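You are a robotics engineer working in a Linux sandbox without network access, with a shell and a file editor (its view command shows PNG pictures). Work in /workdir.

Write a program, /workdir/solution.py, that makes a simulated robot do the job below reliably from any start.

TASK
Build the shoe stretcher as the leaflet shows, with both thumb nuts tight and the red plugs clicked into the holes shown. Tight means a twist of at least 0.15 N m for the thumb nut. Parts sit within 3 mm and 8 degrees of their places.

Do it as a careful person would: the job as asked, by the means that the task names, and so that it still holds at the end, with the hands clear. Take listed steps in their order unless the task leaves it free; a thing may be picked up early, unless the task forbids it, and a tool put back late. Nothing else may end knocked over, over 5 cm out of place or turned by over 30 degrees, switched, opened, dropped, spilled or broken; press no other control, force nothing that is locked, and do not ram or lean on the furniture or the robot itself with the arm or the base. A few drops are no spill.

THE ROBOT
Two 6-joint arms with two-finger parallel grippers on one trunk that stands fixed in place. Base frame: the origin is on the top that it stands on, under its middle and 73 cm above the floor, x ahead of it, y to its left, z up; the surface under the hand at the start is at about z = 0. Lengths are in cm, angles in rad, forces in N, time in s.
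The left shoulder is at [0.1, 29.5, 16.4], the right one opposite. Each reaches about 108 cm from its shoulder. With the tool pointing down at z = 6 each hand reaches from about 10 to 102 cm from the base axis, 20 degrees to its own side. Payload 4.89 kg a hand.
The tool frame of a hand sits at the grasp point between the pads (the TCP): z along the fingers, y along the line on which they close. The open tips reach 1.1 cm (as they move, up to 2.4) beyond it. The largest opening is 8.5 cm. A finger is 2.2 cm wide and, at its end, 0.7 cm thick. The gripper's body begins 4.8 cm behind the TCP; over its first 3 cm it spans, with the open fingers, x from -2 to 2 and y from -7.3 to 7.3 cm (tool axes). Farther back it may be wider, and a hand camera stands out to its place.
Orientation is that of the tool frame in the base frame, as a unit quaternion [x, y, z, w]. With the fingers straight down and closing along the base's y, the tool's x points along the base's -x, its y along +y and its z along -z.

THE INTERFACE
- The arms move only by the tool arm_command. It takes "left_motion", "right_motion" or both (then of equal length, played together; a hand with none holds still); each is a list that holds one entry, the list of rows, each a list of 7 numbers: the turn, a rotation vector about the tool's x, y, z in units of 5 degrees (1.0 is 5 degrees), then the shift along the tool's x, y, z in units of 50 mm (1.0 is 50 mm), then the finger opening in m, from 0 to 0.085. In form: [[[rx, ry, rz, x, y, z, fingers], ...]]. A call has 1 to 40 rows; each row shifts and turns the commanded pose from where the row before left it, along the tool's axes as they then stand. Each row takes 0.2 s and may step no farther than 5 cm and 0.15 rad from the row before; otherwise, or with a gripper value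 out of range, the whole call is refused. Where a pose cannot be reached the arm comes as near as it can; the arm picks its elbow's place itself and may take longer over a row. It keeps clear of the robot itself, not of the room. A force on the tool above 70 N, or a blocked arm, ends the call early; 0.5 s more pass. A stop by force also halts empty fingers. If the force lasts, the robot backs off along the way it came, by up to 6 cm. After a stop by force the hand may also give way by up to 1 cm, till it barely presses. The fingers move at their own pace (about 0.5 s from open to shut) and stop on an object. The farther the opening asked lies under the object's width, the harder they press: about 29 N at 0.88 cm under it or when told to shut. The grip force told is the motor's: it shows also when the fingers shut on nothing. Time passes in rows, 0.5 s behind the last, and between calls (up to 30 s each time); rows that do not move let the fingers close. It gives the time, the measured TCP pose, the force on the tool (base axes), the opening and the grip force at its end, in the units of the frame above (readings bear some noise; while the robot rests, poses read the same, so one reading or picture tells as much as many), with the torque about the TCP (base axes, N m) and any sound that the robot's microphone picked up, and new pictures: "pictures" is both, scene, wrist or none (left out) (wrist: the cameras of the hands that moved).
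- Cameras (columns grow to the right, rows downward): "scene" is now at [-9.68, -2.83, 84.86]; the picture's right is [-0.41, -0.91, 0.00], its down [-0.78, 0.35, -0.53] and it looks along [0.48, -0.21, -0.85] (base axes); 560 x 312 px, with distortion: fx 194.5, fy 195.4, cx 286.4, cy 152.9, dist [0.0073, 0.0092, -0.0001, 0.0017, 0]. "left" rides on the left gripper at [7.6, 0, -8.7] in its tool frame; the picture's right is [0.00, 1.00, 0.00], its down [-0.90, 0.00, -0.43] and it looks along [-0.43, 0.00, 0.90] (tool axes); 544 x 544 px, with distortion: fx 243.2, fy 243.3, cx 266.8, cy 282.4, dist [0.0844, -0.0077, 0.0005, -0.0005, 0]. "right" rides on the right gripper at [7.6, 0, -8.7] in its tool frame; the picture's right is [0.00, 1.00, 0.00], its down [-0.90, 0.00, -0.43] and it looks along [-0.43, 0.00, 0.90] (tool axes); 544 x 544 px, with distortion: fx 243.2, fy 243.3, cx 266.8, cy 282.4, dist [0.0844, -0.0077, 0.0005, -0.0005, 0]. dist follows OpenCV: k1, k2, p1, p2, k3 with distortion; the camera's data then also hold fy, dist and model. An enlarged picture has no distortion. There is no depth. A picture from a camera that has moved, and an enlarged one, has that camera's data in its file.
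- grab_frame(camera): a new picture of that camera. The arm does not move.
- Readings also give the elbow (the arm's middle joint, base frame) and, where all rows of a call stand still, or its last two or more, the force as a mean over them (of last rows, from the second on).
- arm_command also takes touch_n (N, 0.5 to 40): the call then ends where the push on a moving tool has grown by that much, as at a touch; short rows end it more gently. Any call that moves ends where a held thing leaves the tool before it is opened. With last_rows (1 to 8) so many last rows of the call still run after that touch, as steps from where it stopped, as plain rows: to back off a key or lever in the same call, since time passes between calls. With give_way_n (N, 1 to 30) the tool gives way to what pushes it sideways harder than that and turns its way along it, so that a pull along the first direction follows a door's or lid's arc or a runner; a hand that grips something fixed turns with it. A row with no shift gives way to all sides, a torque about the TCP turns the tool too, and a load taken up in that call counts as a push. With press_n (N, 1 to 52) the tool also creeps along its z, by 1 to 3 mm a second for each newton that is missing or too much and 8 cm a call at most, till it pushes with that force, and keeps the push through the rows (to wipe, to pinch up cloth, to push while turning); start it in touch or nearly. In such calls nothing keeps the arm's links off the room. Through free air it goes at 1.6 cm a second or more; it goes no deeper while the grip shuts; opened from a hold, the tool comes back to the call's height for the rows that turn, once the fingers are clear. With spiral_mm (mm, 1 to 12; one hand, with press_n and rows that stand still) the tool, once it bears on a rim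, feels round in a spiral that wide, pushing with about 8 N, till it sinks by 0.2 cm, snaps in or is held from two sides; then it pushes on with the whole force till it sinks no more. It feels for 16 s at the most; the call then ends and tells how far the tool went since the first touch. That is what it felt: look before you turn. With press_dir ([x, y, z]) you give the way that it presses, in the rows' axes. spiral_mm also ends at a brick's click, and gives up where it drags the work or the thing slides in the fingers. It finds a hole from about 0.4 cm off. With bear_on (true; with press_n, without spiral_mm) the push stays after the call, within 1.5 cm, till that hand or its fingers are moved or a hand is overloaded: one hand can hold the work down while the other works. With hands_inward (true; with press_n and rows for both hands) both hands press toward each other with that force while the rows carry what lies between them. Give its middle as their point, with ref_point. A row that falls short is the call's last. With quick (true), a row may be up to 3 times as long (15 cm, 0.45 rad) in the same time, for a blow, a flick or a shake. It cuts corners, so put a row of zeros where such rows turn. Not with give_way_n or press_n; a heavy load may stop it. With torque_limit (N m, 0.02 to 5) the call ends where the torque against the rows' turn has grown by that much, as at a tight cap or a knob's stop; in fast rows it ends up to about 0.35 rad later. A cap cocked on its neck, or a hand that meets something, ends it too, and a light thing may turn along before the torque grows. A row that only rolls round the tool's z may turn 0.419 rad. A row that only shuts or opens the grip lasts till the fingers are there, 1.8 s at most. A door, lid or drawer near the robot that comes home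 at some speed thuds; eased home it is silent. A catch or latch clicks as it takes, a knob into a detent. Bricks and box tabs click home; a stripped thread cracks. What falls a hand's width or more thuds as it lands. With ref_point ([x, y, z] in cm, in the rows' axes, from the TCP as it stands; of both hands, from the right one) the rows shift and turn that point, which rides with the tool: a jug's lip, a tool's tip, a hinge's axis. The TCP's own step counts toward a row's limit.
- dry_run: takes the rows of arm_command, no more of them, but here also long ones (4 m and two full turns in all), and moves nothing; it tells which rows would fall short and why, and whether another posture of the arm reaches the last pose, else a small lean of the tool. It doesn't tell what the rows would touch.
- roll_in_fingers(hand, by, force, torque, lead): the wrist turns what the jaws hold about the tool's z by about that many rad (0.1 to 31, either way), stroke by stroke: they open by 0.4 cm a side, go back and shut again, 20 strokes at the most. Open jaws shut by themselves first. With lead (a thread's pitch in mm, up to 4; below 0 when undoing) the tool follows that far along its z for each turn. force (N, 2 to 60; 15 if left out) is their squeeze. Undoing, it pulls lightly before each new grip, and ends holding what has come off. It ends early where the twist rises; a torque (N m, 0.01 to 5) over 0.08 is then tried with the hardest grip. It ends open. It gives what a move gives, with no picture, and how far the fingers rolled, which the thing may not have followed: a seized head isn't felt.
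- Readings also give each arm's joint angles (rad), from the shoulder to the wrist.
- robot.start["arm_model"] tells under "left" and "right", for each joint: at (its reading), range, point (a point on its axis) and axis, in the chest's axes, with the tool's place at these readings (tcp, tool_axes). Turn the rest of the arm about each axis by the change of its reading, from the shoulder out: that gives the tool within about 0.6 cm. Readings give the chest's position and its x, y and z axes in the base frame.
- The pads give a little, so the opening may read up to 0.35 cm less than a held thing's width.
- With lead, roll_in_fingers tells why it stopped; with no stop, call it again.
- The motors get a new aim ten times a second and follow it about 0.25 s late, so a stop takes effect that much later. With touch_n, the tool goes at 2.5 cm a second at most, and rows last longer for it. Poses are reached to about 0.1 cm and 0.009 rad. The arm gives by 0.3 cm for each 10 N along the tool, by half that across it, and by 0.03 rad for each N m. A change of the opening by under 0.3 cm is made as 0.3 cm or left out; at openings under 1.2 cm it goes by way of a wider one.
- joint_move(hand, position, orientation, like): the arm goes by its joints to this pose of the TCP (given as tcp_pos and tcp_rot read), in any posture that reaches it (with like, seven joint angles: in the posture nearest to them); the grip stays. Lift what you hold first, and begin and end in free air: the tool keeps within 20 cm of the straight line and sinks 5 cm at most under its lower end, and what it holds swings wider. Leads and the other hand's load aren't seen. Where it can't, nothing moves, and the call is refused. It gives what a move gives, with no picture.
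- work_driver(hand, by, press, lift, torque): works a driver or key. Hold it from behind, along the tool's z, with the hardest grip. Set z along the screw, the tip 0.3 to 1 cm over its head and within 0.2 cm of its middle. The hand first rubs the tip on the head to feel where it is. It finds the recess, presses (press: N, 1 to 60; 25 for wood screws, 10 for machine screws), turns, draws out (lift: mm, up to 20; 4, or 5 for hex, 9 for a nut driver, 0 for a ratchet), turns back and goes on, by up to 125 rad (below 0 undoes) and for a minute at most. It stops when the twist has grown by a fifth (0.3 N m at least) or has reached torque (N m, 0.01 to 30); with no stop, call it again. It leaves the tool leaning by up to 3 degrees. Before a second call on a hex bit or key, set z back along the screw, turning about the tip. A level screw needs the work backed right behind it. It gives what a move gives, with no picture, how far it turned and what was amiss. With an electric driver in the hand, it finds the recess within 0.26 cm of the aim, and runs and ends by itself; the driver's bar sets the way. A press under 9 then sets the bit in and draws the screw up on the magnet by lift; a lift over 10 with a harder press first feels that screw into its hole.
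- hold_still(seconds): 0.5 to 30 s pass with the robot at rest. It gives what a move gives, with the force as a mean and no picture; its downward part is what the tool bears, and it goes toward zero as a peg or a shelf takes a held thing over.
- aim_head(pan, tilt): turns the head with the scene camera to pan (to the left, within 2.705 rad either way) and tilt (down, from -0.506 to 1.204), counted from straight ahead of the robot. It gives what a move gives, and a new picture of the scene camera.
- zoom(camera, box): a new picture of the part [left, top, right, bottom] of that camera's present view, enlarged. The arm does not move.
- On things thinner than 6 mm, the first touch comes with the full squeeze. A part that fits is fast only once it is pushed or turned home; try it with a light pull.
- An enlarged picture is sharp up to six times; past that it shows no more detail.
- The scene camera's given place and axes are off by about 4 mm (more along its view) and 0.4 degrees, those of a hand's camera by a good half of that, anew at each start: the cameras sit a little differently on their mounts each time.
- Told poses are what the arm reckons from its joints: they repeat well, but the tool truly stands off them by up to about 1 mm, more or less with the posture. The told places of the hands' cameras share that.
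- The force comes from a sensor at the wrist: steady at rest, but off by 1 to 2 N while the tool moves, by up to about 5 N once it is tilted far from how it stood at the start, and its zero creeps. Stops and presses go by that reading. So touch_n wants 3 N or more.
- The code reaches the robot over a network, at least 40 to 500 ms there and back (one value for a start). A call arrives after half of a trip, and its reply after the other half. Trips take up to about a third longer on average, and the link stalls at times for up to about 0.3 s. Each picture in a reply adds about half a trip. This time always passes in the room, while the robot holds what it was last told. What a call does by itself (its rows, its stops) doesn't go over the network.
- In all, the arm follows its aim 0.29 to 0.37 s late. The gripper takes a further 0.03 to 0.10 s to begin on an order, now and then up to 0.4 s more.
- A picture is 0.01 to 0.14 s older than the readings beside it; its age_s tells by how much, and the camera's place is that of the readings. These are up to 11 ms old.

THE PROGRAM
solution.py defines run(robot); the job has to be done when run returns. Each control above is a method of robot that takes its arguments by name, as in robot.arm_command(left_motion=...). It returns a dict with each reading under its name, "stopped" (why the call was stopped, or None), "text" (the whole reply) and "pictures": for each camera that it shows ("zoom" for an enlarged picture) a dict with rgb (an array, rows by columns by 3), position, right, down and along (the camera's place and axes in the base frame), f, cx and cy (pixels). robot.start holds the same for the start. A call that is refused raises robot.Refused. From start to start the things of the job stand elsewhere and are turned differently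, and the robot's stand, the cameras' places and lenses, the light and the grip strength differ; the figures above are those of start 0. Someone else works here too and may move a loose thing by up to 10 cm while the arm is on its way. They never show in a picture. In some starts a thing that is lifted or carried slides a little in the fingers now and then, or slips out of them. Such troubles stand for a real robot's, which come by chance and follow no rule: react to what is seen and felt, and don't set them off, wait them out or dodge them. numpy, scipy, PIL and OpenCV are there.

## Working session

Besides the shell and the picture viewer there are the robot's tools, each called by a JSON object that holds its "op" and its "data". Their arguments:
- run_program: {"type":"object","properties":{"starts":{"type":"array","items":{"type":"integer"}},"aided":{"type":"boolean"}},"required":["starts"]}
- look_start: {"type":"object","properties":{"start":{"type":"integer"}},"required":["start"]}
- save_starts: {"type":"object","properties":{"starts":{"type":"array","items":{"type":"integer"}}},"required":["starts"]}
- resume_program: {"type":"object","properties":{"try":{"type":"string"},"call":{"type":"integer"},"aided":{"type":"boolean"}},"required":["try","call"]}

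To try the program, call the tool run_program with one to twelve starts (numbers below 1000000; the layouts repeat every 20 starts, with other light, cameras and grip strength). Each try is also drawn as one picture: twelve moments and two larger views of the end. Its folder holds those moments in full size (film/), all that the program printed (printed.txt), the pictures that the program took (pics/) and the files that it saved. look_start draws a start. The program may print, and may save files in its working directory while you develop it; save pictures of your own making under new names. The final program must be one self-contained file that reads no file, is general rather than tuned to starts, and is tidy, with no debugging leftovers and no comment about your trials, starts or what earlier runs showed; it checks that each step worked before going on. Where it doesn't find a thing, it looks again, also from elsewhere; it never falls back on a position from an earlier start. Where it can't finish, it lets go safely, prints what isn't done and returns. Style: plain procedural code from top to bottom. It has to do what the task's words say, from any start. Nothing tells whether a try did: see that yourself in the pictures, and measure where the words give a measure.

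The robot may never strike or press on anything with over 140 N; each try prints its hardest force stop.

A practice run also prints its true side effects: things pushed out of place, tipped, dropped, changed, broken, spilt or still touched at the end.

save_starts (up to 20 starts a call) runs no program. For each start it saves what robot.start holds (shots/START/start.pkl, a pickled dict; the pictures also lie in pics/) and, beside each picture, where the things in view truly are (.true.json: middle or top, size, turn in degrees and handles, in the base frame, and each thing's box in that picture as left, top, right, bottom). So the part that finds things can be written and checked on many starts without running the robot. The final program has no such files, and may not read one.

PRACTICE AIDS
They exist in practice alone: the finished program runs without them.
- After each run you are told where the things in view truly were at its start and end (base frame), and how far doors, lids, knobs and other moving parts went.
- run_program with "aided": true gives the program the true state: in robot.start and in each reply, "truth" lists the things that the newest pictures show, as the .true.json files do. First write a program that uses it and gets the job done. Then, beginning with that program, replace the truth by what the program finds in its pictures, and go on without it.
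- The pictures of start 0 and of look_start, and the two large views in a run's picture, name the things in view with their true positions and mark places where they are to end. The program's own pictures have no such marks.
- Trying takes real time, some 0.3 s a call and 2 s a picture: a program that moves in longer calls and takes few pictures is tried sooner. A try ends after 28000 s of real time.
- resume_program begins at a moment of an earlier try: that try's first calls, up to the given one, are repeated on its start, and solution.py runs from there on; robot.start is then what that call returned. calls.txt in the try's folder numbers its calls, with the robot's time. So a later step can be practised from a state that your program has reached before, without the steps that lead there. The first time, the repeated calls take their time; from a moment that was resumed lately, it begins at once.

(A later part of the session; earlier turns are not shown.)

```bash
cd /workdir && ls; ls runs 2>/dev/null | tail -20; cat dev/rep.py; cat dev/debug.py; cat dev/x_reach.py
```

```text
__pycache__
dev
mk.sh
pics
runs
shots
solution.py
src
start0
tmp
016_start306
016_start307
016_start308
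016_start309
016_start310
016_start311
017_start300
018_start412
018_start413
018_start414
018_start415
018_start416
018_start417
018_start418
018_start419
018_start420
018_start421
018_start422
018_start423
019_start414
# compact report of a run: python dev/rep.py 014
import sys,glob,re
for d in sorted(glob.glob(f'/workdir/runs/{sys.argv[1]}_*'),key=lambda s:int(s.split('start')[1].split('_')[0])):
    try: L=open(d+'/log.txt').read().split('\n')
    except Exception: print(d,'no log'); continue
    out=[]
    for i,l in enumerate(L):
        if l.startswith('PRINT'): out.append(f'[{i+1}] '+l[6:110])
        if l.startswith('== find') or l.startswith('== lay_out'): out.append(f'[{i+1}] '+l[3:].split('[')[0].strip())
        if l.startswith('Traceback'): out.append(f'[{i+1}] TRACEBACK '+[x for x in L[i:] if 'Error' in x or 'Refused' in x][-1][:150])
    n=sum(l.startswith('== sight_seat') for l in L); m=sum(l.startswith('== put_on') for l in L)
    t=[re.search(r' t(\d+) ',l)[1] for l in L if re.match(r'   #\d+ t\d+ ',l)]
    print(d.split('_',1)[1],f'puts {m}/{n} t{t[-1] if t else 0}',L[-2][:24],'|',' ; '.join(out))

# ================================================================ development hooks
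import builtins, pickle, time, os, traceback, sys
_log=open('log.txt','w')
def log(*a): builtins.print(*a,file=_log,flush=True)
def print(*a):
    builtins.print(*a); log('PRINT',*a); e=sys.exc_info()[1]
    if e is not None and not isinstance(e,Trouble): log(traceback.format_exc())
np.set_printoptions(precision=2,suppress=True,linewidth=200)
def ps(p): return 'None' if p is None else f"{p[:3,3].round(2)} yaw {np.degrees(yaw_of(p)):.1f} lean {np.degrees(swing(UP,p[:3,2]*np.sign(p[2,2])))[:2].round(1)}{' FLIP' if p[2,2]<0 else ''}"
def ds(p): v=six(p); return f"{v[:3].round(2)} {np.degrees(v[3:]).round(1)}"
DBG=Record(n=0,calls=0,truth={},pics=0,save=True,quiet=0,t0=time.time(),known={},dry=0)
try: DBG.start=int(os.getcwd().split('start')[-1].split('_')[0])
except Exception: DBG.start=0
class Spy:
    def __init__(s,r): s.r=r; s.start=r.start; s.Refused=r.Refused; s.note(r.start)
    def note(s,o):
        if o.get('truth'): DBG.last_truth=o['truth']
    def __getattr__(s,name):
        def f(**k):
            DBG.calls+=1; o=getattr(s.r,name)(**k); s.note(o)
            if name=='zoom': return o
            if name=='dry_run':
                DBG.dry+=1
                if 'fall short' in o['text']: log(f'   #{DBG.calls} dry',o['text'][:130].replace('\n',' '))
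                return o
            hs=[h for h in HANDS if h+'_motion' in k or k.get('hand')==h]
            opt={a:(np.round(b,2).tolist() if a=='press_dir' else b) for a,b in k.items() if 'motion' not in a}
            for h in hs:
                q=frame(o[h+'_tcp_pos'],Rotation.from_quat(o[h+'_tcp_rot']).as_matrix())
                log(f"   #{DBG.calls} t{o['t']:.0f} {h[0].upper()} {name if name!='arm_command' else len(k[h+'_motion'][0])} {opt or ''} {q[:3,3]} y{np.degrees(yaw_of(q[:3,:3]@DOWN)):.1f} F{o.get(h+'_mean force') or o[h+'_force']} T{o[h+'_wrist_torque']} w{o[h+'_grip_width']} g{o[h+'_grasp_force']}",(o['stopped'] or '').replace('the force on the tool changed by as much as was asked','TOUCH').split(';')[0][:160])
            extra=[l for l in o['text'].split('\n') if not any(l.startswith(p) for p in ('t:','left_','right_','chest','head','truth','left joints','right joints','stopped in row'))]
            if extra: log('      >',' | '.join(extra)[:500])
            return o
        return f
_make_view=make_view
def make_view(hand,picture,tool_pose,opening):
    v=_make_view(hand,picture,tool_pose,opening); DBG.pics+=1; v.id=DBG.pics; v.rgb=picture['rgb']
    v.raw=dict(picture,hand=hand,opening=opening,tool=tool_pose,mount=job.mount[hand],error=job.camera_error[hand].copy(),truth=getattr(DBG,'last_truth',None),
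        state={k:getattr(job,k,None) for k in ('poses','seats','cast','board','board_size','leaflet','load','last_seen','arm_base')})
    if DBG.save:
        r=dict(v.raw); r['rgb']=None; r['png']=cv2.imencode('.jpg',v.rgb[:,:,::-1],[cv2.IMWRITE_JPEG_QUALITY,97,cv2.IMWRITE_JPEG_SAMPLING_FACTOR,cv2.IMWRITE_JPEG_SAMPLING_FACTOR_444])[1]; pickle.dump(r,open(f'v{v.id:03d}.pkl','wb'))
    return v
def overlay(v,m,pose,blockers=(),text=''):
    im=v.rgb[:,:,::-1].copy()
    for u in project(v,apply(pose,m.point[visible_edges(v,m,pose,blockers)])): cv2.circle(im,(int(round(u[0])),int(round(u[1]))),1,(0,255,0),-1)
    cv2.putText(im,text,(4,16),0,0.5,(0,255,255)); return im
TRUTH={'stretcher spindle':('spindle',[-4.5,0,2.95]),'left wooden toe half':('left half',[5.7,.35,2.1]),'right wooden toe half':('right half',[5.7,-.35,2.1]),'wooden heel block':('heel',[-.2,0,2.05]),'brass hinge plate':('plate',[0,0,.15]),'thumb nut':('nut',[0,0,.7]),'red bunion plug':('plug',[0,0,.2])}
def truth_of(v,kind,p):
    c=[(np.array(t['centre'])-apply(p,TRUTH[t['name']][1]),t) for t in v.raw['truth'] or [] if TRUTH.get(t['name'],[0])[0]==kind]
    if not c: return ''
    d,t=min(c,key=lambda a:norm(a[0])); return f" | true-fit {d.round(2)} yaw {t['yaw']} tilt {t['tilt']}"
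def note_fit(tag,model,pose,p,q,views,blockers):
    name=([n for n,m in MODELS.items() if m is model]+['spindle'])[0]; DBG.n+=1
    log(f'  {tag}{DBG.n:03d} v{[v.id for v in views]} {name} q {q:.2f} {ps(p)} | moved {ds(inv(pose)@p)}'+truth_of(views[-1],name,p))
    if DBG.save: cv2.imwrite(f'f{DBG.n:03d}.jpg',np.hstack([overlay(v,model,p,blockers,f'{DBG.n} {name} {q:.2f}') for v in views[:3]]),[cv2.IMWRITE_JPEG_QUALITY,85])
_fit=fit
def fit(model,pose,views,spread,blockers=(),*a,**k):
    p,q=_fit(model,pose,views,spread,blockers,*a,**k)
    if not DBG.quiet: note_fit('fit',model,pose,p,q,views,blockers)
    return p,q
_judge=judge
def judge(views,name,pose,spread,reach=0.9,others=()):
    DBG.quiet+=1
    try: q,p=_judge(views,name,pose,spread,reach,others)
    finally: DBG.quiet-=1
    if not DBG.quiet: note_fit('jdg',model_of(name),pose,p,q,views,[*things(name),*others])
    return q,p
_search=search
def search(views,name,*a):
    DBG.quiet+=1; t=time.time()
    try: r=_search(views,name,*a)
    finally: DBG.quiet-=1
    log(f'  search v{[v.id for v in views]} {name} ({time.time()-t:.0f}s):',' ; '.join(f'{s:.2f} {ps(p)}' for s,p in r[:3]),truth_of(views[-1],name.rstrip(' 123'),r[0][1]) if r else '')
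    if r and len(views)>1: note_fit('best',model_of(name),r[0][1],r[0][1],r[0][0],views,things(name))
    return r
def _traced(f):
    def g(*a,**k):
        log(f'== {f.__name__}',*[x for x in a if isinstance(x,(str,int))],f'[{time.time()-DBG.t0:.0f}s]'); r=f(*a,**k)
        if r is not None and not isinstance(r,Record): log(f'   <- {f.__name__}',ps(r) if getattr(r,'shape',0)==(4,4) else str(r).replace('\n','')[:150] if f.__name__!='calibrate' else f'{ds(job.camera_error[a[0]])} {ps(r[0])} misfit {r[1]:.2f}')
        return r
    g.__name__=f.__name__; return g
for _n in 'survey read_leaflet tune_camera calibrate lay_spindle spindle_place fit_half fit_plate fit_nut fit_heel fit_plug take put_on find inspect check_seat press_on hold_knob run_down twist_tight set_down clear_hands lay_out sight_seat put_aside poke'.split():
    if _n in globals(): globals()[_n]=_traced(globals()[_n])
_run=run
def run(robot):
    try: _run(Spy(robot))
    except Exception: log(traceback.format_exc()); raise
    finally: log('END',f'[{time.time()-DBG.t0:.0f}s]',DBG.calls,'calls',DBG.dry,'dry')

_choose=choose_hold
def choose_hold(hand,name,pose,goals,holds):
    t=time.time(); r=_choose(hand,name,pose,goals,holds)
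    log(f'   choose_hold {holds.__name__} {hand} {name} at {ps(pose)} {len(goals)} goals ({time.time()-t:.0f}s) ->', r and f'tool {ps(r.pose@r.grip)} w {r.width:.1f} open {r.opening:.1f} goal tool {ps(r.goal@r.grip)}')
    return r

def run(robot):
    job.robot, job.reading, job.clicked = robot, robot.start, False
    job.opening, job.load = dict.fromkeys(HANDS, 5.7), dict.fromkeys(HANDS)
    job.arm_base={'left':np.array([6,42.]),'right':np.array([6,-42.])}
    job.poses={}; job.board=flat([30,-13,0]); job.board_size=np.array([14,37.]); job.leaflet=frame([46,-15,0])
    out=open('map.txt','w')
    def P(*a): print(*a,file=out,flush=True)
    def grid_(hand,xs,ys,pitches,n):
        for x in xs:
            row=[]
            for y in ys:
                s=''
                for k in range(n):
                    c='.'
                    for ch,ps_ in pitches:
                        if any(can_reach(hand,pointing_down([x,y,2.5],k*2*np.pi/n,p)@frame([0,0,-2])) for p in ps_): c=ch; break
                    s+=c
                row.append(s)
            P(f'x{x:3d}',' '.join(row))
    ys=[-20,-28,-35,-42,-49]
    for name,pk in [('A',[38,-52,28]),('B',[45,-28,60]),('C',[40,-14,64])]:
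        move('left',pointing_down([38,52,28])); move('right',at_height(tool('right'),pk[2]),pointing_down(pk))
        P('left hand; right parked',name,tool('right')[:3,3].round(0),job.reading['right_joint angles'],job.reading['right_elbow'],'ys',ys)
        grid_('left',[12,17,22,28,38],ys,[('v',[0])],8)
    move('right',pointing_down([42,-40,60]),pointing_down([38,-52,28])); move('left',at_height(tool('left'),60),pointing_down([45,28,60]))
    P('right hand; left parked high',tool('left')[:3,3].round(0),job.reading['left_joint angles'],job.reading['left_elbow'])
    grid_('right',[12,17,22,28],[-12,-20,-28,-35,-42,-49],[('v',[0]),('4',[0.4,-0.4]),('8',[0.8,-0.8])],8)
    P('right hand; left parked high; left side')
    grid_('right',[12,17,22,28,38],[20,28,35,42],[('v',[0])],8)
    move('left',pointing_down([38,52,28])); move('right',at_height(tool('right'),60),pointing_down([45,-28,60]))
    P('left hand; own side')
    grid_('left',[12,17,22,28],[12,20,28,35,42],[('v',[0]),('4',[0.4,-0.4]),('8',[0.8,-0.8])],8)
```

```bash
cd /workdir && python dev/rep.py 018; cat runs/019_start414/map.txt
```

```text
start412 puts 9/9 t1165 END [2263s] 473 calls 74 | [575] find spindle ; [594] The stretcher is built.
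start413 puts 9/10 t1053 END [1996s] 458 calls 70 | [583] The stretcher is built.
start414 puts 9/9 t2178 END [3624s] 3230 calls 2 | [195] lay_out right half False ; [545] fit_half: neither hand can take the right half ; [548] find right half ; [629] lay_out right half False ; [978] fit_half: neither hand can take the right half ; [981] find right half ; [1063] lay_out right half False ; [1414] fit_half: neither hand can take the right half ; [1417] find right half ; [1500] lay_out right half False ; [1848] fit_half: neither hand can take the right half ; [1851] find right half ; [1932] lay_out right half False ; [2281] fit_half: neither hand can take the right half ; [2284] find right half ; [2365] lay_out right half False ; [2714] fit_half: neither hand can take the right half ; [2717] find right half ; [2802] lay_out right half False ; [3004] find right half ; [3064] fit_half: the left arm falls short ; [3068] find right half ; [3435] The stretcher is built.
start415 puts 9/9 t1041 END [2079s] 447 calls 66 | [579] The stretcher is built.
start416 puts 9/9 t1029 END [1996s] 482 calls 75 | [248] fit_plate: the plate is not in the fingers ; [252] find plate ; [606] The stretcher is built.
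start417 puts 9/9 t1764 END [3206s] 742 calls 22 | [107] find nut 2 ; [385] lay_out nut 2 False ; [489] find nut 2 ; [695] find spindle ; [824] The stretcher is built.
start418 puts 9/9 t1006 END [1977s] 450 calls 75 | [574] The stretcher is built.
start419 puts 9/9 t953 END [1849s] 448 calls 66 | [572] The stretcher is built.
start420 puts 10/10 t1128 END [2178s] 484 calls 78 | [208] fit_half: the right half is not in the fingers ; [211] find right half ; [610] The stretcher is built.
start421 puts 9/9 t1094 END [2009s] 441 calls 66 | [566] The stretcher is built.
start422 puts 10/11 t1159 END [2239s] 520 calls 83 | [248] fit_half: the right half does not go down onto its front pin ; [251] find right half ; [651] The stretcher is built.
start423 puts 9/9 t1003 END [1953s] 442 calls 70 | [567] The stretcher is built.
left hand; right parked A [ 38. -52.  28.] [-0.717, -0.449, 0.0, 2.082, 1.635, 1.569, -0.717] [-7.41, -29.41, 54.7] ys [-20, -28, -35, -42, -49]
x 12 ........ ........ ........ ........ ........
x 17 ........ ........ ........ ........ ........
x 22 ........ ........ ........ ........ ........
x 28 v.v.vvvv ........ ........ .v.vv... ........
x 38 vvv.vvvv vvv.vvvv vvv.vvvv ........ ........
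left hand; right parked B [ 45. -28.  60.] [0.016, -0.019, 0.0, 0.888, 0.871, 1.573, 0.016] [5.2, -41.3, 58.9] ys [-20, -28, -35, -42, -49]
x 12 ........ ........ ........ ........ ........
x 17 ..v.vvv. ........ ........ ........ ........
x 22 vvvvvvvv .vvvvvvv ..vvvvvv .vvvvvvv ........
x 28 vvv.vvvv vvvvvvvv vvvvvvvv vvvvvvvv ........
x 38 vvv.vvvv vvv.vvvv vvv.vvvv vvvvvvvv ........
left hand; right parked C [ 40. -14.  64.] [0.38, 0.155, 0.0, 0.552, 0.703, 1.569, 0.379] [11.89, -38.9, 58.41] ys [-20, -28, -35, -42, -49]
x 12 ..v.vvv. ........ ........ ........ ........
x 17 vvvvvvvv ..vvvvvv ........ ........ ........
x 22 vvvvvvvv vvvvvvvv .vvvvvvv .vvvvvvv ........
x 28 vvv.vvvv vvvvvvvv vvvvvvvv vvvvvvvv ........
x 38 vvv.vvvv vvv.vvvv vvv.vvvv vvvvvvvv ........
right hand; left parked high [45. 28. 60.] [0.016, -0.016, 0.0, 0.883, 0.867, 1.571, 0.016] [5.29, 41.31, 58.9]
x 12 vvvvv.vv 44444.44 .848.84. ........ ........ ........
x 17 vvvvv.vv vvvvvvvv 8448.448 88..88.. 8...8... 8..88..8
x 22 vvvvv.vv vvvvvvvv 4444.444 448.448. 44..44.8 48.44884
x 28 vvvvv.vv vvvvvvvv vvvv.vvv 44444444 444.4444 444.4444
right hand; left parked high; left side
x 12 ........ ........ ........ ........
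x 17 ...vv... ........ ........ ........
x 22 vvvvvvvv .vvvvvvv .vvvvvv. .vvvvvvv
x 28 vvvvv.vv vvvvvvvv vvvvvvvv vvvvvvvv
x 38 vvvvv.vv vvvvv.vv vvvvv.vv vvvvvvvv
left hand; own side
x 12 vvv.vvvv 444.4444 ..48.848 ........ ........
x 17 vvv.vvvv vvvvvvvv 8844.844 8..88..8 8...8...
x 22 vvv.vvvv vvvvvvvv 4444.444 4.844.84 48.44..4
x 28 vvv.vvvv vvvvvvvv vvvv.vvv vvvvvvvv 44444.44
```

```bash
cd /workdir && sed -n 560,594p runs/018_start412/log.txt | cut -c1-260; echo ------; sed -n 680,720p runs/018_start417/log.txt | cut -c1-260
```

```text
   #438 t1057 R 7  [ 30.05 -17.53   7.81] y30.0 F[-0.38, 0.39, 0.15] T[-0.05, -0.1, 0.01] w1.68 g41.2 
   #439 t1059 R 12 {'touch_n': 4} [ 30.09 -17.57   7.53] y30.0 F[0.1, 0.1, 0.1] T[-0.11, 0.0, 0.01] w1.68 g40.9 stopped in row 5 (right hand): TOUCH
   #440 t1075 R 5 {'press_n': 8, 'press_dir': [-0.01, 0.0, 1.0], 'spiral_mm': 4} [ 29.73 -18.48   6.88] y30.0 F[-0.54, 1.19, 7.96] T[-0.07, -0.18, 0.02] w1.68 g40.8 
      > the right tool went since the first touch: [-0.33, -0.92, 0.0]
   #441 t1077 R 5 {'press_n': 10, 'press_dir': [0.0, 0.0, 1.0]} [ 29.7  -18.48   6.88] y30.0 F[5.06, 1.53, 9.37] T[-0.06, -0.18, 0.01] w1.68 g40.8 
   #442 t1079 R 5 {'press_n': 20, 'press_dir': [0.0, 0.0, 1.0]} [ 29.68 -18.47   6.79] y30.0 F[3.68, 0.69, 17.28] T[-0.13, -0.11, -0.02] w1.68 g40.9 
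      > heard: snap
   #443 t1081 R 3  [ 29.65 -18.48   6.79] y30.4 F[4.17, 1.48, 14.98] T[-0.08, -0.12, -0.01] w1.68 g40.8 
   #444 t1082 R 1  [ 29.64 -18.47   6.8 ] y30.4 F[-0.12, 0.61, 0.48] T[-0.04, -0.05, 0.01] w2.64 g0.1 
   #445 t1084 R 6  [ 29.39 -18.56  11.68] y30.4 F[-0.32, 0.57, 0.17] T[-0.08, -0.05, 0.0] w2.64 g0.0 
== check_seat right plug 3 [2125s]
  fit128 v[105] spindle q 0.37 [28.53 -7.49  0.95] yaw -90.3 lean [0.9 0.5] | moved [ 0.57  0.11 -0.05] [-0.5  0.9 -1.3]
== inspect right spindle [2126s]
   #448 t1088 R 9  [34.06  0.47 16.26] y40.9 F[-0.04, 1.08, 0.61] T[-0.09, -0.06, 0.01] w2.64 g0.1 
  jdg129 v[106] spindle q 0.21 [28.54 -7.53  0.96] yaw -91.1 lean [0.7 0.8] | moved [ 0.61  0.12 -0.04] [-0.8  0.7 -2.1]
== find spindle [2129s]
   #451 t1092 R 10  [38.33  1.5  22.03] y0.3 F[-0.39, 0.56, 0.01] T[-0.06, -0.04, 0.05] w2.64 g0.0 
  search v[107] plug 3 (0s): 0.82 [ 30.96 -14.21   3.09] yaw 3.0 lean [0.3 0.1] ; 0.70 [ 25.73 -16.65   2.94] yaw 2.1 lean [ 0.1 -0. ] ; 0.52 [ 29.39 -19.5    2.83] yaw -0.5 lean [0.  0.1] 
  search v[108] plug 3 (0s): 0.55 [ 30.97 -14.33   2.91] yaw 1.4 lean [-0.1  0.1] 
   #455 t1096 R 8  [ 38.4  -10.59  21.91] y0.3 F[0.0, 0.67, -0.39] T[-0.17, 0.0, 0.08] w2.64 g0.0 
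  search v[107, 109] spindle (16s): 0.52 [28.91 -7.64  1.18] yaw -94.8 lean [0.  0.6] ; 0.52 [28.91 -7.64  1.18] yaw -94.8 lean [0.  0.6] ; 0.46 [28.91 -7.64  1.18] yaw -94.8 lean [0.  0.6] 
  best130 v[107, 109] spindle q 0.52 [28.91 -7.64  1.18] yaw -94.8 lean [0.  0.6] | moved [0. 0. 0.] [0. 0. 0.]
   #458 t1114 R 10  [34.88 -0.41 16.54] y39.6 F[0.22, 0.66, 0.38] T[-0.06, -0.03, 0.01] w2.64 g0.0 
   #461 t1117 R 7  [27.88 -6.24 14.38] y39.6 F[-0.18, 0.48, 0.22] T[-0.1, 0.03, 0.03] w2.64 g0.0 
   #464 t1121 R 13  [29.56 -6.88 14.37] y108.6 F[-0.13, 0.57, 0.15] T[-0.06, -0.06, 0.01] w2.64 g0.0 
  search v[110, 111, 112] spindle (11s): 0.44 [29.   -7.63  1.14] yaw -94.9 lean [-0.1  0.3] ; 0.44 [29.   -7.63  1.14] yaw -94.9 lean [-0.1  0.3] ; 0.11 [26.69 -7.71  3.78] yaw -97.5 lean [11.6 86.8] 
  best131 v[110, 111, 112] spindle q 0.44 [29.   -7.63  1.14] yaw -94.9 lean [-0.1  0.3] | moved [-0.  0. -0.] [ 0. -0.  0.]
  search v[110, 111, 112] spindle (56s): 0.44 [29.   -7.63  1.14] yaw -94.9 lean [-0.1  0.3] ; 0.42 [29.   -7.63  1.14] yaw -94.9 lean [-0.1  0.3] ; 0.42 [29.   -7.63  1.14] yaw -94.9 lean [-0.1  0.3] 
  best132 v[110, 111, 112] spindle q 0.44 [29.   -7.63  1.14] yaw -94.9 lean [-0.1  0.3] | moved [-0.  0. -0.] [ 0. -0.  0.]
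   #467 t1155 R 13  [35.01 -0.37 16.36] y40.0 F[0.25, 0.75, 0.28] T[-0.09, 0.02, 0.01] w2.64 g0.0 
  jdg133 v[113] spindle q 0.61 [29.05 -7.65  1.03] yaw -94.7 lean [ 0.  -0.2] | moved [0.02 0.03 0.03] [0.2 0.  0.2]
   #470 t1159 R 8  [ 36.56 -15.94  16.39] y20.9 F[0.07, -0.09, 0.22] T[-0.06, 0.03, 0.0] w2.64 g0.0 
  fit134 v[114] spindle q 0.63 [29.   -7.68  1.05] yaw -94.8 lean [-1.2 -0.4] | moved [ 0.03 -0.04  0.05] [ 0.5 -1.1 -0.1]
  jdg135 v[114] plug q 0.98 [ 29.61 -18.55   4.05] yaw -94.8 lean [-0.2  0.2] | moved [-0.06  0.06 -0.08] [-0.2 -0.2 -0. ]
PRINT The stretcher is built.
------
   #577 t1250 R 7  [25.55  4.52  7.81] y39.9 F[0.06, 0.04, 0.53] T[0.0, 0.02, 0.0] w1.66 g32.6 
   #578 t1252 R 12 {'touch_n': 4} [25.51  4.55  7.62] y39.9 F[-0.5, 0.5, 1.1] T[0.08, -0.04, -0.01] w1.66 g32.9 stopped in row 5 (right hand): TOUCH
   #579 t1269 R 5 {'press_n': 8, 'press_dir': [-0.0, -0.01, 1.0], 'spiral_mm': 4} [24.72  4.55  6.93] y39.9 F[-0.31, 0.23, 8.24] T[-0.25, 0.07, 0.01] w1.66 g33.4 
      > the right tool went since the first touch: [-0.85, 0.0, -0.03]
   #580 t1271 R 5 {'press_n': 10, 'press_dir': [-0.01, 0.01, 1.0]} [24.73  4.56  6.93] y39.9 F[-3.77, -8.37, 10.12] T[-0.2, 0.07, 0.01] w1.66 g32.7 
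   #581 t1273 R 5 {'press_n': 20, 'press_dir': [-0.01, 0.0, 1.0]} [24.74  4.55  6.82] y39.9 F[-4.89, -10.13, 17.37] T[-0.26, 0.08, -0.02] w1.66 g32.7 
      > heard: snap
   #582 t1274 R 3  [24.74  4.56  6.82] y39.8 F[-2.26, -8.49, 15.14] T[-0.24, 0.01, -0.02] w1.66 g32.7 
   #583 t1276 R 1  [24.74  4.56  6.82] y39.8 F[0.12, 0.21, 0.67] T[-0.06, 0.0, -0.01] w2.52 g0.1 
   #584 t1278 R 6  [24.8   4.75 11.79] y39.8 F[-0.17, -0.01, 0.26] T[0.01, -0.03, -0.03] w2.55 g0.1 
== check_seat right plug 2 [2306s]
  fit131 v[118] spindle q 0.30 [30.35 11.4   0.99] yaw -113.8 lean [0.3 0.3] | moved [ 0.33  0.03 -0.01] [-0.4  0.2 -3.6]
== inspect right spindle [2307s]
   #587 t1282 R 9  [35.79 20.   16.36] y53.1 F[0.14, 0.26, 0.56] T[0.01, -0.1, -0.03] w2.55 g0.0 
  jdg132 v[119] spindle q 0.19 [30.53 11.28  0.97] yaw -112.0 lean [1.3 2.6] | moved [ 0.38  0.25 -0.03] [-2.8  0.3 -1.8]
== find spindle [2310s]
   #589 t1289 R 23  [ 38.25 -51.97  28.25] y0.3 F[-0.12, -0.05, 0.62] T[-0.08, -0.05, -0.02] w2.55 g0.0 
   #591 t1292 L 13  [41.25 19.96 21.99] y-0.2 F[1.43, -0.16, 1.08] T[-0.09, 0.17, 0.02] w4.44 g0.1 
  search v[120] plug 2 (0s): 0.80 [24.23  3.92  2.97] yaw 0.7 lean [-0.2 -0.3] ; 0.73 [29.87  3.91  2.92] yaw 3.0 lean [0.2 0.2] 
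  search v[121] plug 2 (0s): 0.54 [24.18  3.91  2.91] yaw 2.0 lean [0.1 0. ] 
   #595 t1296 L 8  [41.26  7.94 21.95] y-0.1 F[1.41, -0.07, 1.17] T[-0.1, 0.17, 0.02] w4.44 g0.0 
  search v[120, 122] spindle (13s): 0.41 [30.58 10.87  1.09] yaw -118.5 lean [-0.1  0.2] ; 0.41 [30.58 10.87  1.09] yaw -118.5 lean [-0.1  0.2] ; 0.35 [30.59 10.87  1.1 ] yaw -118.5 lean [-0.1  0.2] 
  best133 v[120, 122] spindle q 0.41 [30.58 10.87  1.09] yaw -118.5 lean [-0.1  0.2] | moved [0. 0. 0.] [-0.  0. -0.]
   #598 t1313 L 9  [38.38  9.49 16.54] y-27.8 F[2.21, 0.11, 0.11] T[-0.07, 0.3, 0.02] w4.44 g0.1 
   #601 t1316 L 7  [30.4  13.79 14.31] y-28.2 F[1.82, -0.18, 0.32] T[0.07, 0.36, 0.01] w4.44 g0.0 
   #604 t1320 L 13  [30.45 11.98 14.44] y40.2 F[1.11, -0.2, 0.97] T[0.02, 0.16, 0.0] w4.44 g0.1 
  search v[123, 124, 125] spindle (12s): 0.40 [30.6  10.93  1.04] yaw -118.6 lean [-0.2 -0.3] ; 0.40 [30.6  10.93  1.04] yaw -118.6 lean [-0.2 -0.3] ; 0.09 [32.56  9.77  4.45] yaw -118.3 lean [34.9 67.2] FLIP 
  best134 v[123, 124, 125] spindle q 0.40 [30.6  10.93  1.04] yaw -118.6 lean [-0.2 -0.3] | moved [ 0. -0. -0.] [-0. -0. -0.]
  search v[123, 124, 125] spindle (67s): 0.40 [30.6  10.93  1.04] yaw -118.6 lean [-0.2 -0.3] ; 0.37 [30.6  10.93  1.04] yaw -118.6 lean [-0.2 -0.2] ; 0.36 [30.6  10.93  1.05] yaw -118.6 lean [-0.2 -0.2] 
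  best135 v[123, 124, 125] spindle q 0.40 [30.6  10.93  1.04] yaw -118.6 lean [-0.2 -0.3] | moved [ 0. -0. -0.] [-0. -0. -0.]
   #607 t1355 L 14  [36.6   4.16 16.46] y-35.0 F[1.29, -0.24, 0.44] T[0.04, 0.18, 0.0] w4.44 g0.2 
   #610 t1358 L 7  [29.1   9.42 14.38] y-35.0 F[1.0, 0.63, 0.28] T[-0.09, 0.21, 0.0] w4.44 g0.0 
   #613 t1362 L 13  [29.02  7.6  14.37] y33.8 F[1.32, 0.36, 0.96] T[-0.08, 0.2, 0.0] w4.44 g0.1 
  search v[126, 127, 128] spindle (5s): 0.09 [27.23 10.81  5.28] yaw -122.4 lean [-47.4 -74.8] FLIP ; 0.05 [33.06  7.62  4.06] yaw -125.8 lean [51.5 71.5] FLIP ; 0.05 [30.03 10.21  2.96] yaw -121.1 lean [39.5 65.9] 
  best136 v[126, 127, 128] spindle q 0.09 [27.23 10.81  5.28] yaw -122.4 lean [-47.4 -74.8] FLIP | moved [0. 0. 0.] [-0. -0. -0.]
  search v[126, 127, 128] spindle (28s): 0.10 [30.65 10.74  1.27] yaw -118.3 lean [42.7 79.2] ; 0.10 [28.6  12.35  4.38] yaw -122.2 lean [41.  68.9] ; 0.09 [28.26 11.65  4.28] yaw -120.2 lean [39.1 68.8] 
  best137 v[126, 127, 128] spindle q 0.10 [30.65 10.74  1.27] yaw -118.3 lean [42.7 79.2] | moved [0. 0. 0.] [-0. -0.  0.]
   #616 t1397 L 15  [30.02 19.97 23.99] y-46.0 F[1.71, 0.17, 0.74] T[-0.01, 0.27, 0.05] w4.44 g0.2 
   #619 t1400 L 7  [30.01  8.08 23.94] y-45.8 F[1.9, -0.6, 1.14] T[-0.07, 0.29, 0.06] w4.44 g0.1 
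  search v[129, 130] spindle (8s): 0.35 [30.48 10.94  1.09] yaw -118.6 lean [0.5 0.9] ; 0.35 [30.48 10.94  1.09] yaw -118.6 lean [0.5 0.9] ; 0.11 [27.7  12.54  3.47] yaw -125.2 lean [44.3 64. ] 
  best138 v[129, 130] spindle q 0.35 [30.48 10.94  1.09] yaw -118.6 lean [0.5 0.9] | moved [ 0. -0.  0.] [-0. -0. -0.]
```

```bash
cd /workdir && sed -n 195,300p runs/018_start422/log.txt | cut -c1-240
```

```text
   #146 t259 R 19  [ 23.14 -34.42  12.29] y-141.4 F[0.65, 0.45, -0.34] T[-0.03, 0.07, 0.01] w5.75 g0.2 
   #147 t262 R 11 {'touch_n': 8} [ 23.13 -34.41   7.97] y-141.2 F[0.57, 0.47, -0.31] T[-0.03, 0.09, 0.01] w5.75 g0.1 
  jdg041 v[44, 45] right half q 0.77 [ 26.89 -31.88   1.08] yaw -141.4 lean [-0.1 -0.2] | moved [-0.    0.    0.08] [0.2 0.1 0. ]
  jdg042 v[45] right half q 0.80 [ 26.87 -31.87   1.07] yaw -141.4 lean [ 0. -0.] | moved [ 0.01 -0.02 -0.01] [-0.2 -0.   0. ]
   #149 t264 R 3  [ 23.13 -34.42   7.85] y-141.7 F[0.69, 0.4, -0.35] T[-0.05, 0.09, 0.01] w5.75 g0.1 
   #150 t266 R 9 {'touch_n': 6} [ 23.12 -34.4    4.35] y-141.7 F[0.75, 0.46, -0.15] T[-0.04, 0.1, 0.0] w5.75 g0.0 
   #151 t267 R 1  [ 23.12 -34.4    4.35] y-141.7 F[0.44, 0.59, 0.43] T[-0.08, 0.09, -0.02] w3.89 g35.7 
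   #152 t269 R 6  [ 23.12 -34.43   5.89] y-141.7 F[0.39, 0.53, -1.8] T[-0.1, 0.08, 0.0] w3.89 g36.0 
   #153 t272 R 7  [ 23.09 -34.42  12.26] y-141.7 F[0.38, 0.74, -1.36] T[-0.11, 0.08, 0.02] w3.89 g36.0 
  fit043 v[46] right half q 0.85 [ 26.84 -31.88   9.01] yaw -141.0 lean [ 0.1 -0. ] | moved [-0.    0.01  0.1 ] [-0.1  0.1  0.4]
   <- take [ 23.22 -12.69   1.38] yaw -97.0 lean [-0. -0.]
== put_on right spindle [346s]
== sight_seat right spindle [347s]
   #157 t275 R 12  [ 16.97 -17.71  12.25] y-97.6 F[0.07, 0.33, -1.58] T[0.02, 0.04, -0.03] w3.89 g35.6 
  fit044 v[47] spindle q 0.68 [ 25.39 -13.     1.01] yaw -96.2 lean [-0.6 -1. ] | moved [0.06 0.1  0.01] [ 1.1 -0.4  0.3]
  fit045 v[47] spindle q 0.74 [ 25.35 -13.     1.02] yaw -96.5 lean [-0.1  0.1] | moved [0.03 0.01 0.02] [-0.1 -0.1 -0.3]
   <- sight_seat [ 23.27 -12.76   1.38] yaw -97.0 lean [-0. -0.]
   #159 t278 R 7  [ 22.42 -17.15  11.71] y-97.6 F[0.38, 0.36, -1.34] T[-0.06, 0.02, 0.01] w3.89 g35.8 
  fit046 v[48] right half q 0.85 [ 23.29 -12.73   8.46] yaw -96.9 lean [0.2 0.1] | moved [ 0.02 -0.05 -0.  ] [-0.1  0.1 -0. ]
   #161 t280 R 3  [ 22.29 -17.23  10.68] y-97.6 F[0.22, 0.44, -1.37] T[-0.04, 0.02, -0.01] w3.89 g35.5 
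   #162 t281 R 3  [ 22.42 -17.18  10.64] y-97.7 F[0.17, 0.2, -1.14] T[0.02, 0.04, -0.01] w3.89 g35.4 
  fit047 v[49] right half q 0.86 [ 23.3  -12.75   7.39] yaw -96.9 lean [ 0.1 -0.3] | moved [-0.02 -0.01  0.01] [-0.1  0.  -0.1]
   #164 t285 R 40 {'touch_n': 4} [ 22.44 -17.16   8.74] y-97.7 F[0.0, 0.0, -1.4] T[-0.06, 0.05, 0.0] w3.89 g35.9 stopped in row 16 (right hand): TOUCH
   #165 t287 R 31 {'touch_n': 4} [ 22.41 -17.15   8.19] y-98.2 F[-0.1, 0.0, -1.6] T[-0.06, 0.02, 0.01] w3.89 g35.8 stopped in row 6 (right hand): TOUCH
   #166 t288 R 28 {'touch_n': 4} [ 22.44 -17.09   8.05] y-98.1 F[0.0, 0.2, 0.2] T[-0.15, 0.09, 0.02] w3.89 g35.9 stopped in row 3 (right hand): TOUCH
   #167 t291 R 9  [ 22.44 -17.04  10.8 ] y-98.2 F[0.04, 0.28, -1.67] T[-0.09, 0.04, -0.01] w3.89 g35.7 
== sight_seat right spindle [386s]
   #170 t294 R 7  [ 17.11 -17.88  12.29] y-97.1 F[0.14, 0.32, -1.66] T[-0.07, 0.07, 0.0] w3.89 g35.8 
  fit048 v[50] spindle q 0.67 [ 25.37 -12.86   1.  ] yaw -96.9 lean [-0.2 -0.1] | moved [-0.11  0.02  0.  ] [ 0.1 -0.2 -0.7]
  fit049 v[50] spindle q 0.74 [ 25.37 -12.87   1.01] yaw -96.8 lean [-0.1  0.1] | moved [0.01 0.01 0.01] [-0.1 -0.1  0. ]
   <- sight_seat [ 23.29 -12.61   1.38] yaw -97.4 lean [-0. -0.]
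   #172 t296 R 7  [ 22.38 -17.01  11.71] y-98.1 F[0.39, 0.31, -1.46] T[-0.06, 0.03, 0.02] w3.89 g36.1 
  fit050 v[51] right half q 0.39 [ 23.48 -12.44   8.77] yaw -98.6 lean [4.5 0.2] | moved [-0.17  0.18  0.32] [-0.7  4.5 -1.2]
  fit051 v[51] right half q 0.83 [ 23.29 -12.43   9.41] yaw -97.0 lean [ 9.  -1.3] | moved [-0.1  -0.01  0.55] [0.1 4.5 0.4]
   #174 t298 R 4  [ 22.43 -16.75  10.44] y-98.1 F[0.23, 0.39, -1.56] T[-0.06, 0.04, -0.02] w3.89 g35.6 
  fit052 v[52] right half q 0.82 [ 23.28 -12.57   7.44] yaw -97.1 lean [0.3 0.1] | moved [ 0.01 -0.01 -0.02] [-0.  -0.1  0. ]
   #176 t301 R 7  [ 22.45 -16.77  10.44] y-98.3 F[0.43, 0.45, -1.78] T[-0.12, 0.1, -0.04] w3.89 g35.7 
   #177 t308 R 40 {'touch_n': 4} [ 22.42 -16.8    5.77] y-98.3 F[0.0, 0.3, 0.3] T[-0.09, -0.02, 0.0] w3.89 g35.6 stopped in row 33 (right hand): TOUCH
   #178 t309 R 13 {'touch_n': 4} [ 22.4  -16.83   5.76] y-98.3 F[-0.1, 1.0, -0.6] T[-0.12, 0.0, 0.0] w3.89 g35.6 stopped in row 3 (right hand): TOUCH
   #179 t311 R 3  [ 22.32 -16.8    6.11] y-99.3 F[0.36, 0.53, -2.09] T[-0.12, 0.02, -0.02] w3.89 g35.8 
   #180 t312 R 15 {'touch_n': 4} [ 22.33 -16.8    5.69] y-99.3 F[0.2, 1.0, -1.9] T[-0.18, 0.03, -0.02] w3.89 g35.6 stopped in row 5 (right hand): TOUCH
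   #181 t314 R 12 {'touch_n': 4} [ 22.32 -16.79   5.46] y-99.4 F[-0.1, 0.7, -0.3] T[-0.12, 0.02, -0.04] w3.89 g35.4 stopped in row 4 (right hand): TOUCH
   #182 t315 R 1  [ 22.34 -16.79   5.46] y-99.4 F[0.28, 0.39, -0.17] T[-0.1, -0.02, 0.01] w4.24 g0.6 
   #183 t317 R 7  [ 22.33 -16.83  12.29] y-99.4 F[0.17, 0.3, -0.74] T[-0.08, 0.04, -0.02] w4.24 g0.1 
== press_on right [441s]
   #184 t322 R 17  [ 22.41 -18.16  12.3 ] y-6.9 F[-0.05, 0.12, 0.05] T[-0.06, 0.01, 0.0] w0.0 g29.4 
   #185 t325 R 11 {'touch_n': 8} [ 22.41 -18.17   7.85] y-6.9 F[-0.05, -0.04, 0.13] T[-0.02, 0.0, 0.02] w0.0 g29.7 
   #186 t327 R 16 {'touch_n': 4} [ 22.43 -18.14   7.07] y-6.9 F[0.2, -0.1, 0.3] T[0.0, -0.01, 0.02] w0.0 g28.3 stopped in row 9 (right hand): TOUCH
   #187 t328 R 11 {'touch_n': 4} [ 22.43 -18.14   7.07] y-6.9 F[0.3, -0.1, 0.7] T[-0.01, 0.01, 0.03] w0.0 g29.3 stopped in row 3 (right hand): TOUCH
   #188 t330 R 5 {'press_n': 12, 'press_dir': [-0.0, 0.0, 1.0]} [ 22.46 -18.13   7.05] y-6.9 F[-2.69, -1.24, 11.31] T[-0.13, 0.03, -0.01] w0.0 g29.6 
   #189 t332 R 6  [ 22.43 -18.14   7.66] y-6.9 F[-0.23, -0.19, -0.1] T[0.01, -0.04, 0.0] w0.0 g29.4 
   #190 t334 R 6  [ 22.44 -18.15  12.33] y-6.9 F[-0.33, -0.13, -0.02] T[0.01, 0.01, 0.0] w5.99 g0.0 
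   <- press_on 0.6599999999999993
PRINT fit_half: the right half does not go down onto its front pin
== clear_hands [466s]
== fit_half right half -1 [466s]
== find right half [466s]
   #192 t337 R 9  [ 34.05 -12.31  21.98] y-0.2 F[0.5, 0.61, -0.15] T[-0.09, 0.09, 0.04] w5.99 g0.1 
  jdg053 v[54] spindle q 0.55 [ 25.54 -12.92   1.02] yaw -94.8 lean [-0.  1.] | moved [0.05 0.18 0.02] [-1.  -0.1  2. ]
   #196 t340 R 7  [ 33.95 -24.26  21.98] y0.2 F[0.47, 0.05, -0.34] T[-0.11, 0.08, 0.06] w5.99 g0.0 
  jdg054 v[56] spindle q 0.52 [ 25.56 -12.86   1.  ] yaw -94.8 lean [0.4 0.4] | moved [-0.06 -0.04 -0.  ] [-0.4  0.4 -0. ]
  search v[53, 55] right half (6s): 0.64 [ 23.39 -12.78   1.81] yaw -98.6 lean [-2.7 -0.5] ; 0.64 [ 23.39 -12.78   1.81] yaw -98.6 lean [-2.7 -0.5] ; 0.56 [ 23.38 -12.78   1.81] yaw -98.6 lean [-2.7 -0.5] 
  best055 v[53, 55] right half q 0.64 [ 23.39 -12.78   1.81] yaw -98.6 lean [-2.7 -0.5] | moved [0. 0. 0.] [ 0. -0.  0.]
   #200 t348 R 9  [ 28.87 -14.71  16.42] y27.7 F[0.28, 0.27, 0.04] T[-0.03, 0.01, 0.01] w5.99 g0.1 
   #203 t351 R 7  [ 20.78 -18.98  14.21] y28.1 F[-0.09, -0.43, -0.15] T[0.01, 0.1, 0.02] w5.99 g0.1 
   #206 t355 R 13  [ 22.24 -19.82  14.38] y96.6 F[-0.22, 0.02, -0.15] T[0.0, -0.04, 0.03] w5.99 g0.1 
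  search v[57, 58, 59] right half (14s): 0.66 [ 23.43 -12.76   1.87] yaw -98.6 lean [-2.4  0.6] ; 0.66 [ 23.43 -12.76   1.87] yaw -98.6 lean [-2.4  0.6] ; 0.60 [ 23.43 -12.76   1.87] yaw -98.6 lean [-2.4  0.6] 
  best056 v[57, 58, 59] right half q 0.66 [ 23.43 -12.76   1.87] yaw -98.6 lean [-2.4  0.6] | moved [0. 0. 0.] [-0.  0. -0.]
== inspect right spindle [506s]
   #209 t370 R 12  [32.63 -6.06 16.14] y35.7 F[0.12, 0.03, 0.09] T[-0.01, -0.03, 0.02] w5.99 g0.1 
  jdg057 v[60] spindle q 0.59 [ 25.64 -12.89   1.03] yaw -94.7 lean [-0.3  0.3] | moved [0.   0.06 0.03] [-0.3 -0.3  0.1]
== take right right half [516s]
== inspect right right half [516s]
   #212 t373 R 7  [ 28.85 -14.71  16.38] y27.8 F[-0.09, -0.36, -0.18] T[-0.07, 0.0, 0.01] w5.99 g0.0 
  jdg058 v[61] right half q 0.73 [ 23.49 -12.74   1.98] yaw -98.7 lean [-1.6 -0.3] | moved [ 0.07  0.04 -0.14] [ 0.5 -1.5 -0.1]
   choose_hold fitting_holds right right half at [ 23.47 -12.68   2.12] yaw -98.7 lean [0. 0.] 1 goals (1s) -> tool [ 22.39 -17.48   5.64] yaw 81.3 lean [0. 0.] FLIP w 3.9 open 5.0 goal tool [ 22.77 -17.55   4.9 ] yaw 84.8 lean [-0. -0.] FL
   #216 t379 R 21  [ 22.41 -17.55  12.37] y-98.7 F[0.12, -0.01, -0.26] T[0.01, 0.08, 0.04] w5.0 g0.1 
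   #217 t382 R 9 {'touch_n': 8} [ 22.39 -17.45   9.12] y-98.8 F[0.0, -0.12, 0.38] T[-0.03, 0.0, 0.01] w5.0 g0.0 
  jdg059 v[61, 62] right half q 0.77 [ 23.49 -12.78   1.9 ] yaw -98.7 lean [-2.3 -0.3] | moved [ 0.09  0.03 -0.22] [ 0.7 -2.2 -0. ]
  jdg060 v[62] right half q 0.80 [ 23.48 -12.79   1.88] yaw -98.7 lean [-2.4 -0.2] | moved [ 0.01 -0.01 -0.02] [-0.2 -0.1 -0. ]
   #219 t384 R 3  [ 22.47 -17.51   9.15] y-98.8 F[-0.13, -0.24, 0.09] T[0.01, -0.06, 0.03] w5.0 g0.1 
   #220 t386 R 10 {'touch_n': 6} [ 22.42 -17.49   5.65] y-98.8 F[0.1, -0.03, 0.18] T[0.05, -0.02, 0.01] w5.0 g0.1 
   #221 t388 R 1  [ 22.46 -17.49   5.7 ] y-98.8 F[0.95, -0.3, 1.36] T[-0.1, -0.02, -0.02] w3.89 g36.3 
   #222 t390 R 6  [ 22.4  -17.51   7.1 ] y-98.8 F[-0.08, -0.22, -1.38] T[-0.03, -0.02, 0.02] w3.89 g36.0 
   #223 t392 R 6  [ 22.38 -17.52  12.27] y-98.8 F[-0.18, -0.04, -1.51] T[-0.04, 0.0, 0.01] w3.89 g35.8 
  fit061 v[63] right half q 0.85 [ 23.41 -12.78   8.44] yaw -98.3 lean [-2.3 -0.3] | moved [ 0.06 -0.04 -0.3 ] [ 0.6 -2.2  0.4]
   <- take [ 23.56 -12.7    1.38] yaw -95.2 lean [-0. -0.]
== put_on right spindle [540s]
== sight_seat right spindle [540s]
   #227 t394 R 6  [ 17.57 -18.13  12.28] y-95.9 F[-0.16, -0.16, -1.09] T[-0.04, 0.02, 0.03] w3.89 g35.5 
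  fit062 v[64] spindle q 0.68 [ 25.59 -12.93   1.02] yaw -95.0 lean [-0.2  0.6] | moved [ 0.06 -0.06  0.02] [-0.5 -0.2 -0.3]
  fit063 v[64] spindle q 0.72 [ 25.6  -12.92   1.  ] yaw -95.0 lean [-0.  -0.1] | moved [-0.   -0.03  0.  ] [ 0.1 -0.  -0. ]
   <- sight_seat [ 23.5  -12.73   1.38] yaw -95.5 lean [-0. -0.]
   #229 t397 R 7  [ 22.65 -17.63  12.06] y-95.9 F[0.0, -0.06, -0.99] T[0.01, 0.0, 0.02] w3.89 g35.9 
  fit064 v[65] right half q 0.85 [ 23.4  -12.72   8.45] yaw -95.3 lean [-0. -0.] | moved [ 0.03 -0.01  0.02] [-0. -0.  0.]
   #231 t399 R 3  [ 22.74 -17.65  10.87] y-95.9 F[0.19, 0.07, -1.13] T[-0.01, -0.03, 0.02] w3.89 g35.5 
  fit065 v[66] right half q 0.85 [ 23.48 -12.74   7.27] yaw -95.3 lean [-0.  -0.1] | moved [-0.   -0.01  0.01] [ 0.1  0.  -0. ]
   #233 t407 R 40 {'touch_n': 4} [ 22.67 -17.76   5.65] y-95.9 F[-0.8, 0.5, 0.1] T[0.0, -0.06, 0.04] w3.89 g35.6 stopped in row 37 (right hand): TOUCH
   #234 t408 R 8 {'touch_n': 4} [ 22.67 -17.78   5.61] y-95.8 F[-1.1, -0.3, -0.6] T[-0.02, -0.01, 0.02] w3.89 g35.8 stopped in row 3 (right hand): TOUCH
   #235 t410 R 1  [ 22.7  -17.77   5.63] y-95.9 F[0.53, -0.07, 0.24] T[-0.01, -0.05, 0.03] w4.24 g0.6 
   #236 t412 R 7  [ 22.66 -17.76  12.31] y-95.8 F[-0.06, -0.29, -0.31] T[0.05, 0.03, 0.0] w4.21 g0.0 
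== press_on right [579s]
   #237 t416 R 16  [ 22.88 -18.22  12.25] y-5.0 F[-0.19, 0.06, -0.11] T[-0.01, -0.01, 0.02] w0.0 g26.3 
   #238 t419 R 11 {'touch_n': 8} [ 22.83 -18.41   7.95] y-5.0 F[0.04, -0.02, -0.13] T[-0.02, 0.0, 0.01] w0.0 g26.4 
   #239 t422 R 16 {'touch_n': 4} [ 22.83 -18.38   6.4 ] y-5.0 F[0.0, -0.2, 0.0] T[0.01, 0.01, 0.03] w0.0 g26.8 stopped in row 13 (right hand): TOUCH
   #240 t424 R 5 {'touch_n': 4} [ 22.84 -18.37   6.4 ] y-5.0 F[0.3, -0.1, 0.6] T[-0.01, 0.01, 0.02] w0.0 g26.5 stopped in row 2 (right hand): TOUCH
```

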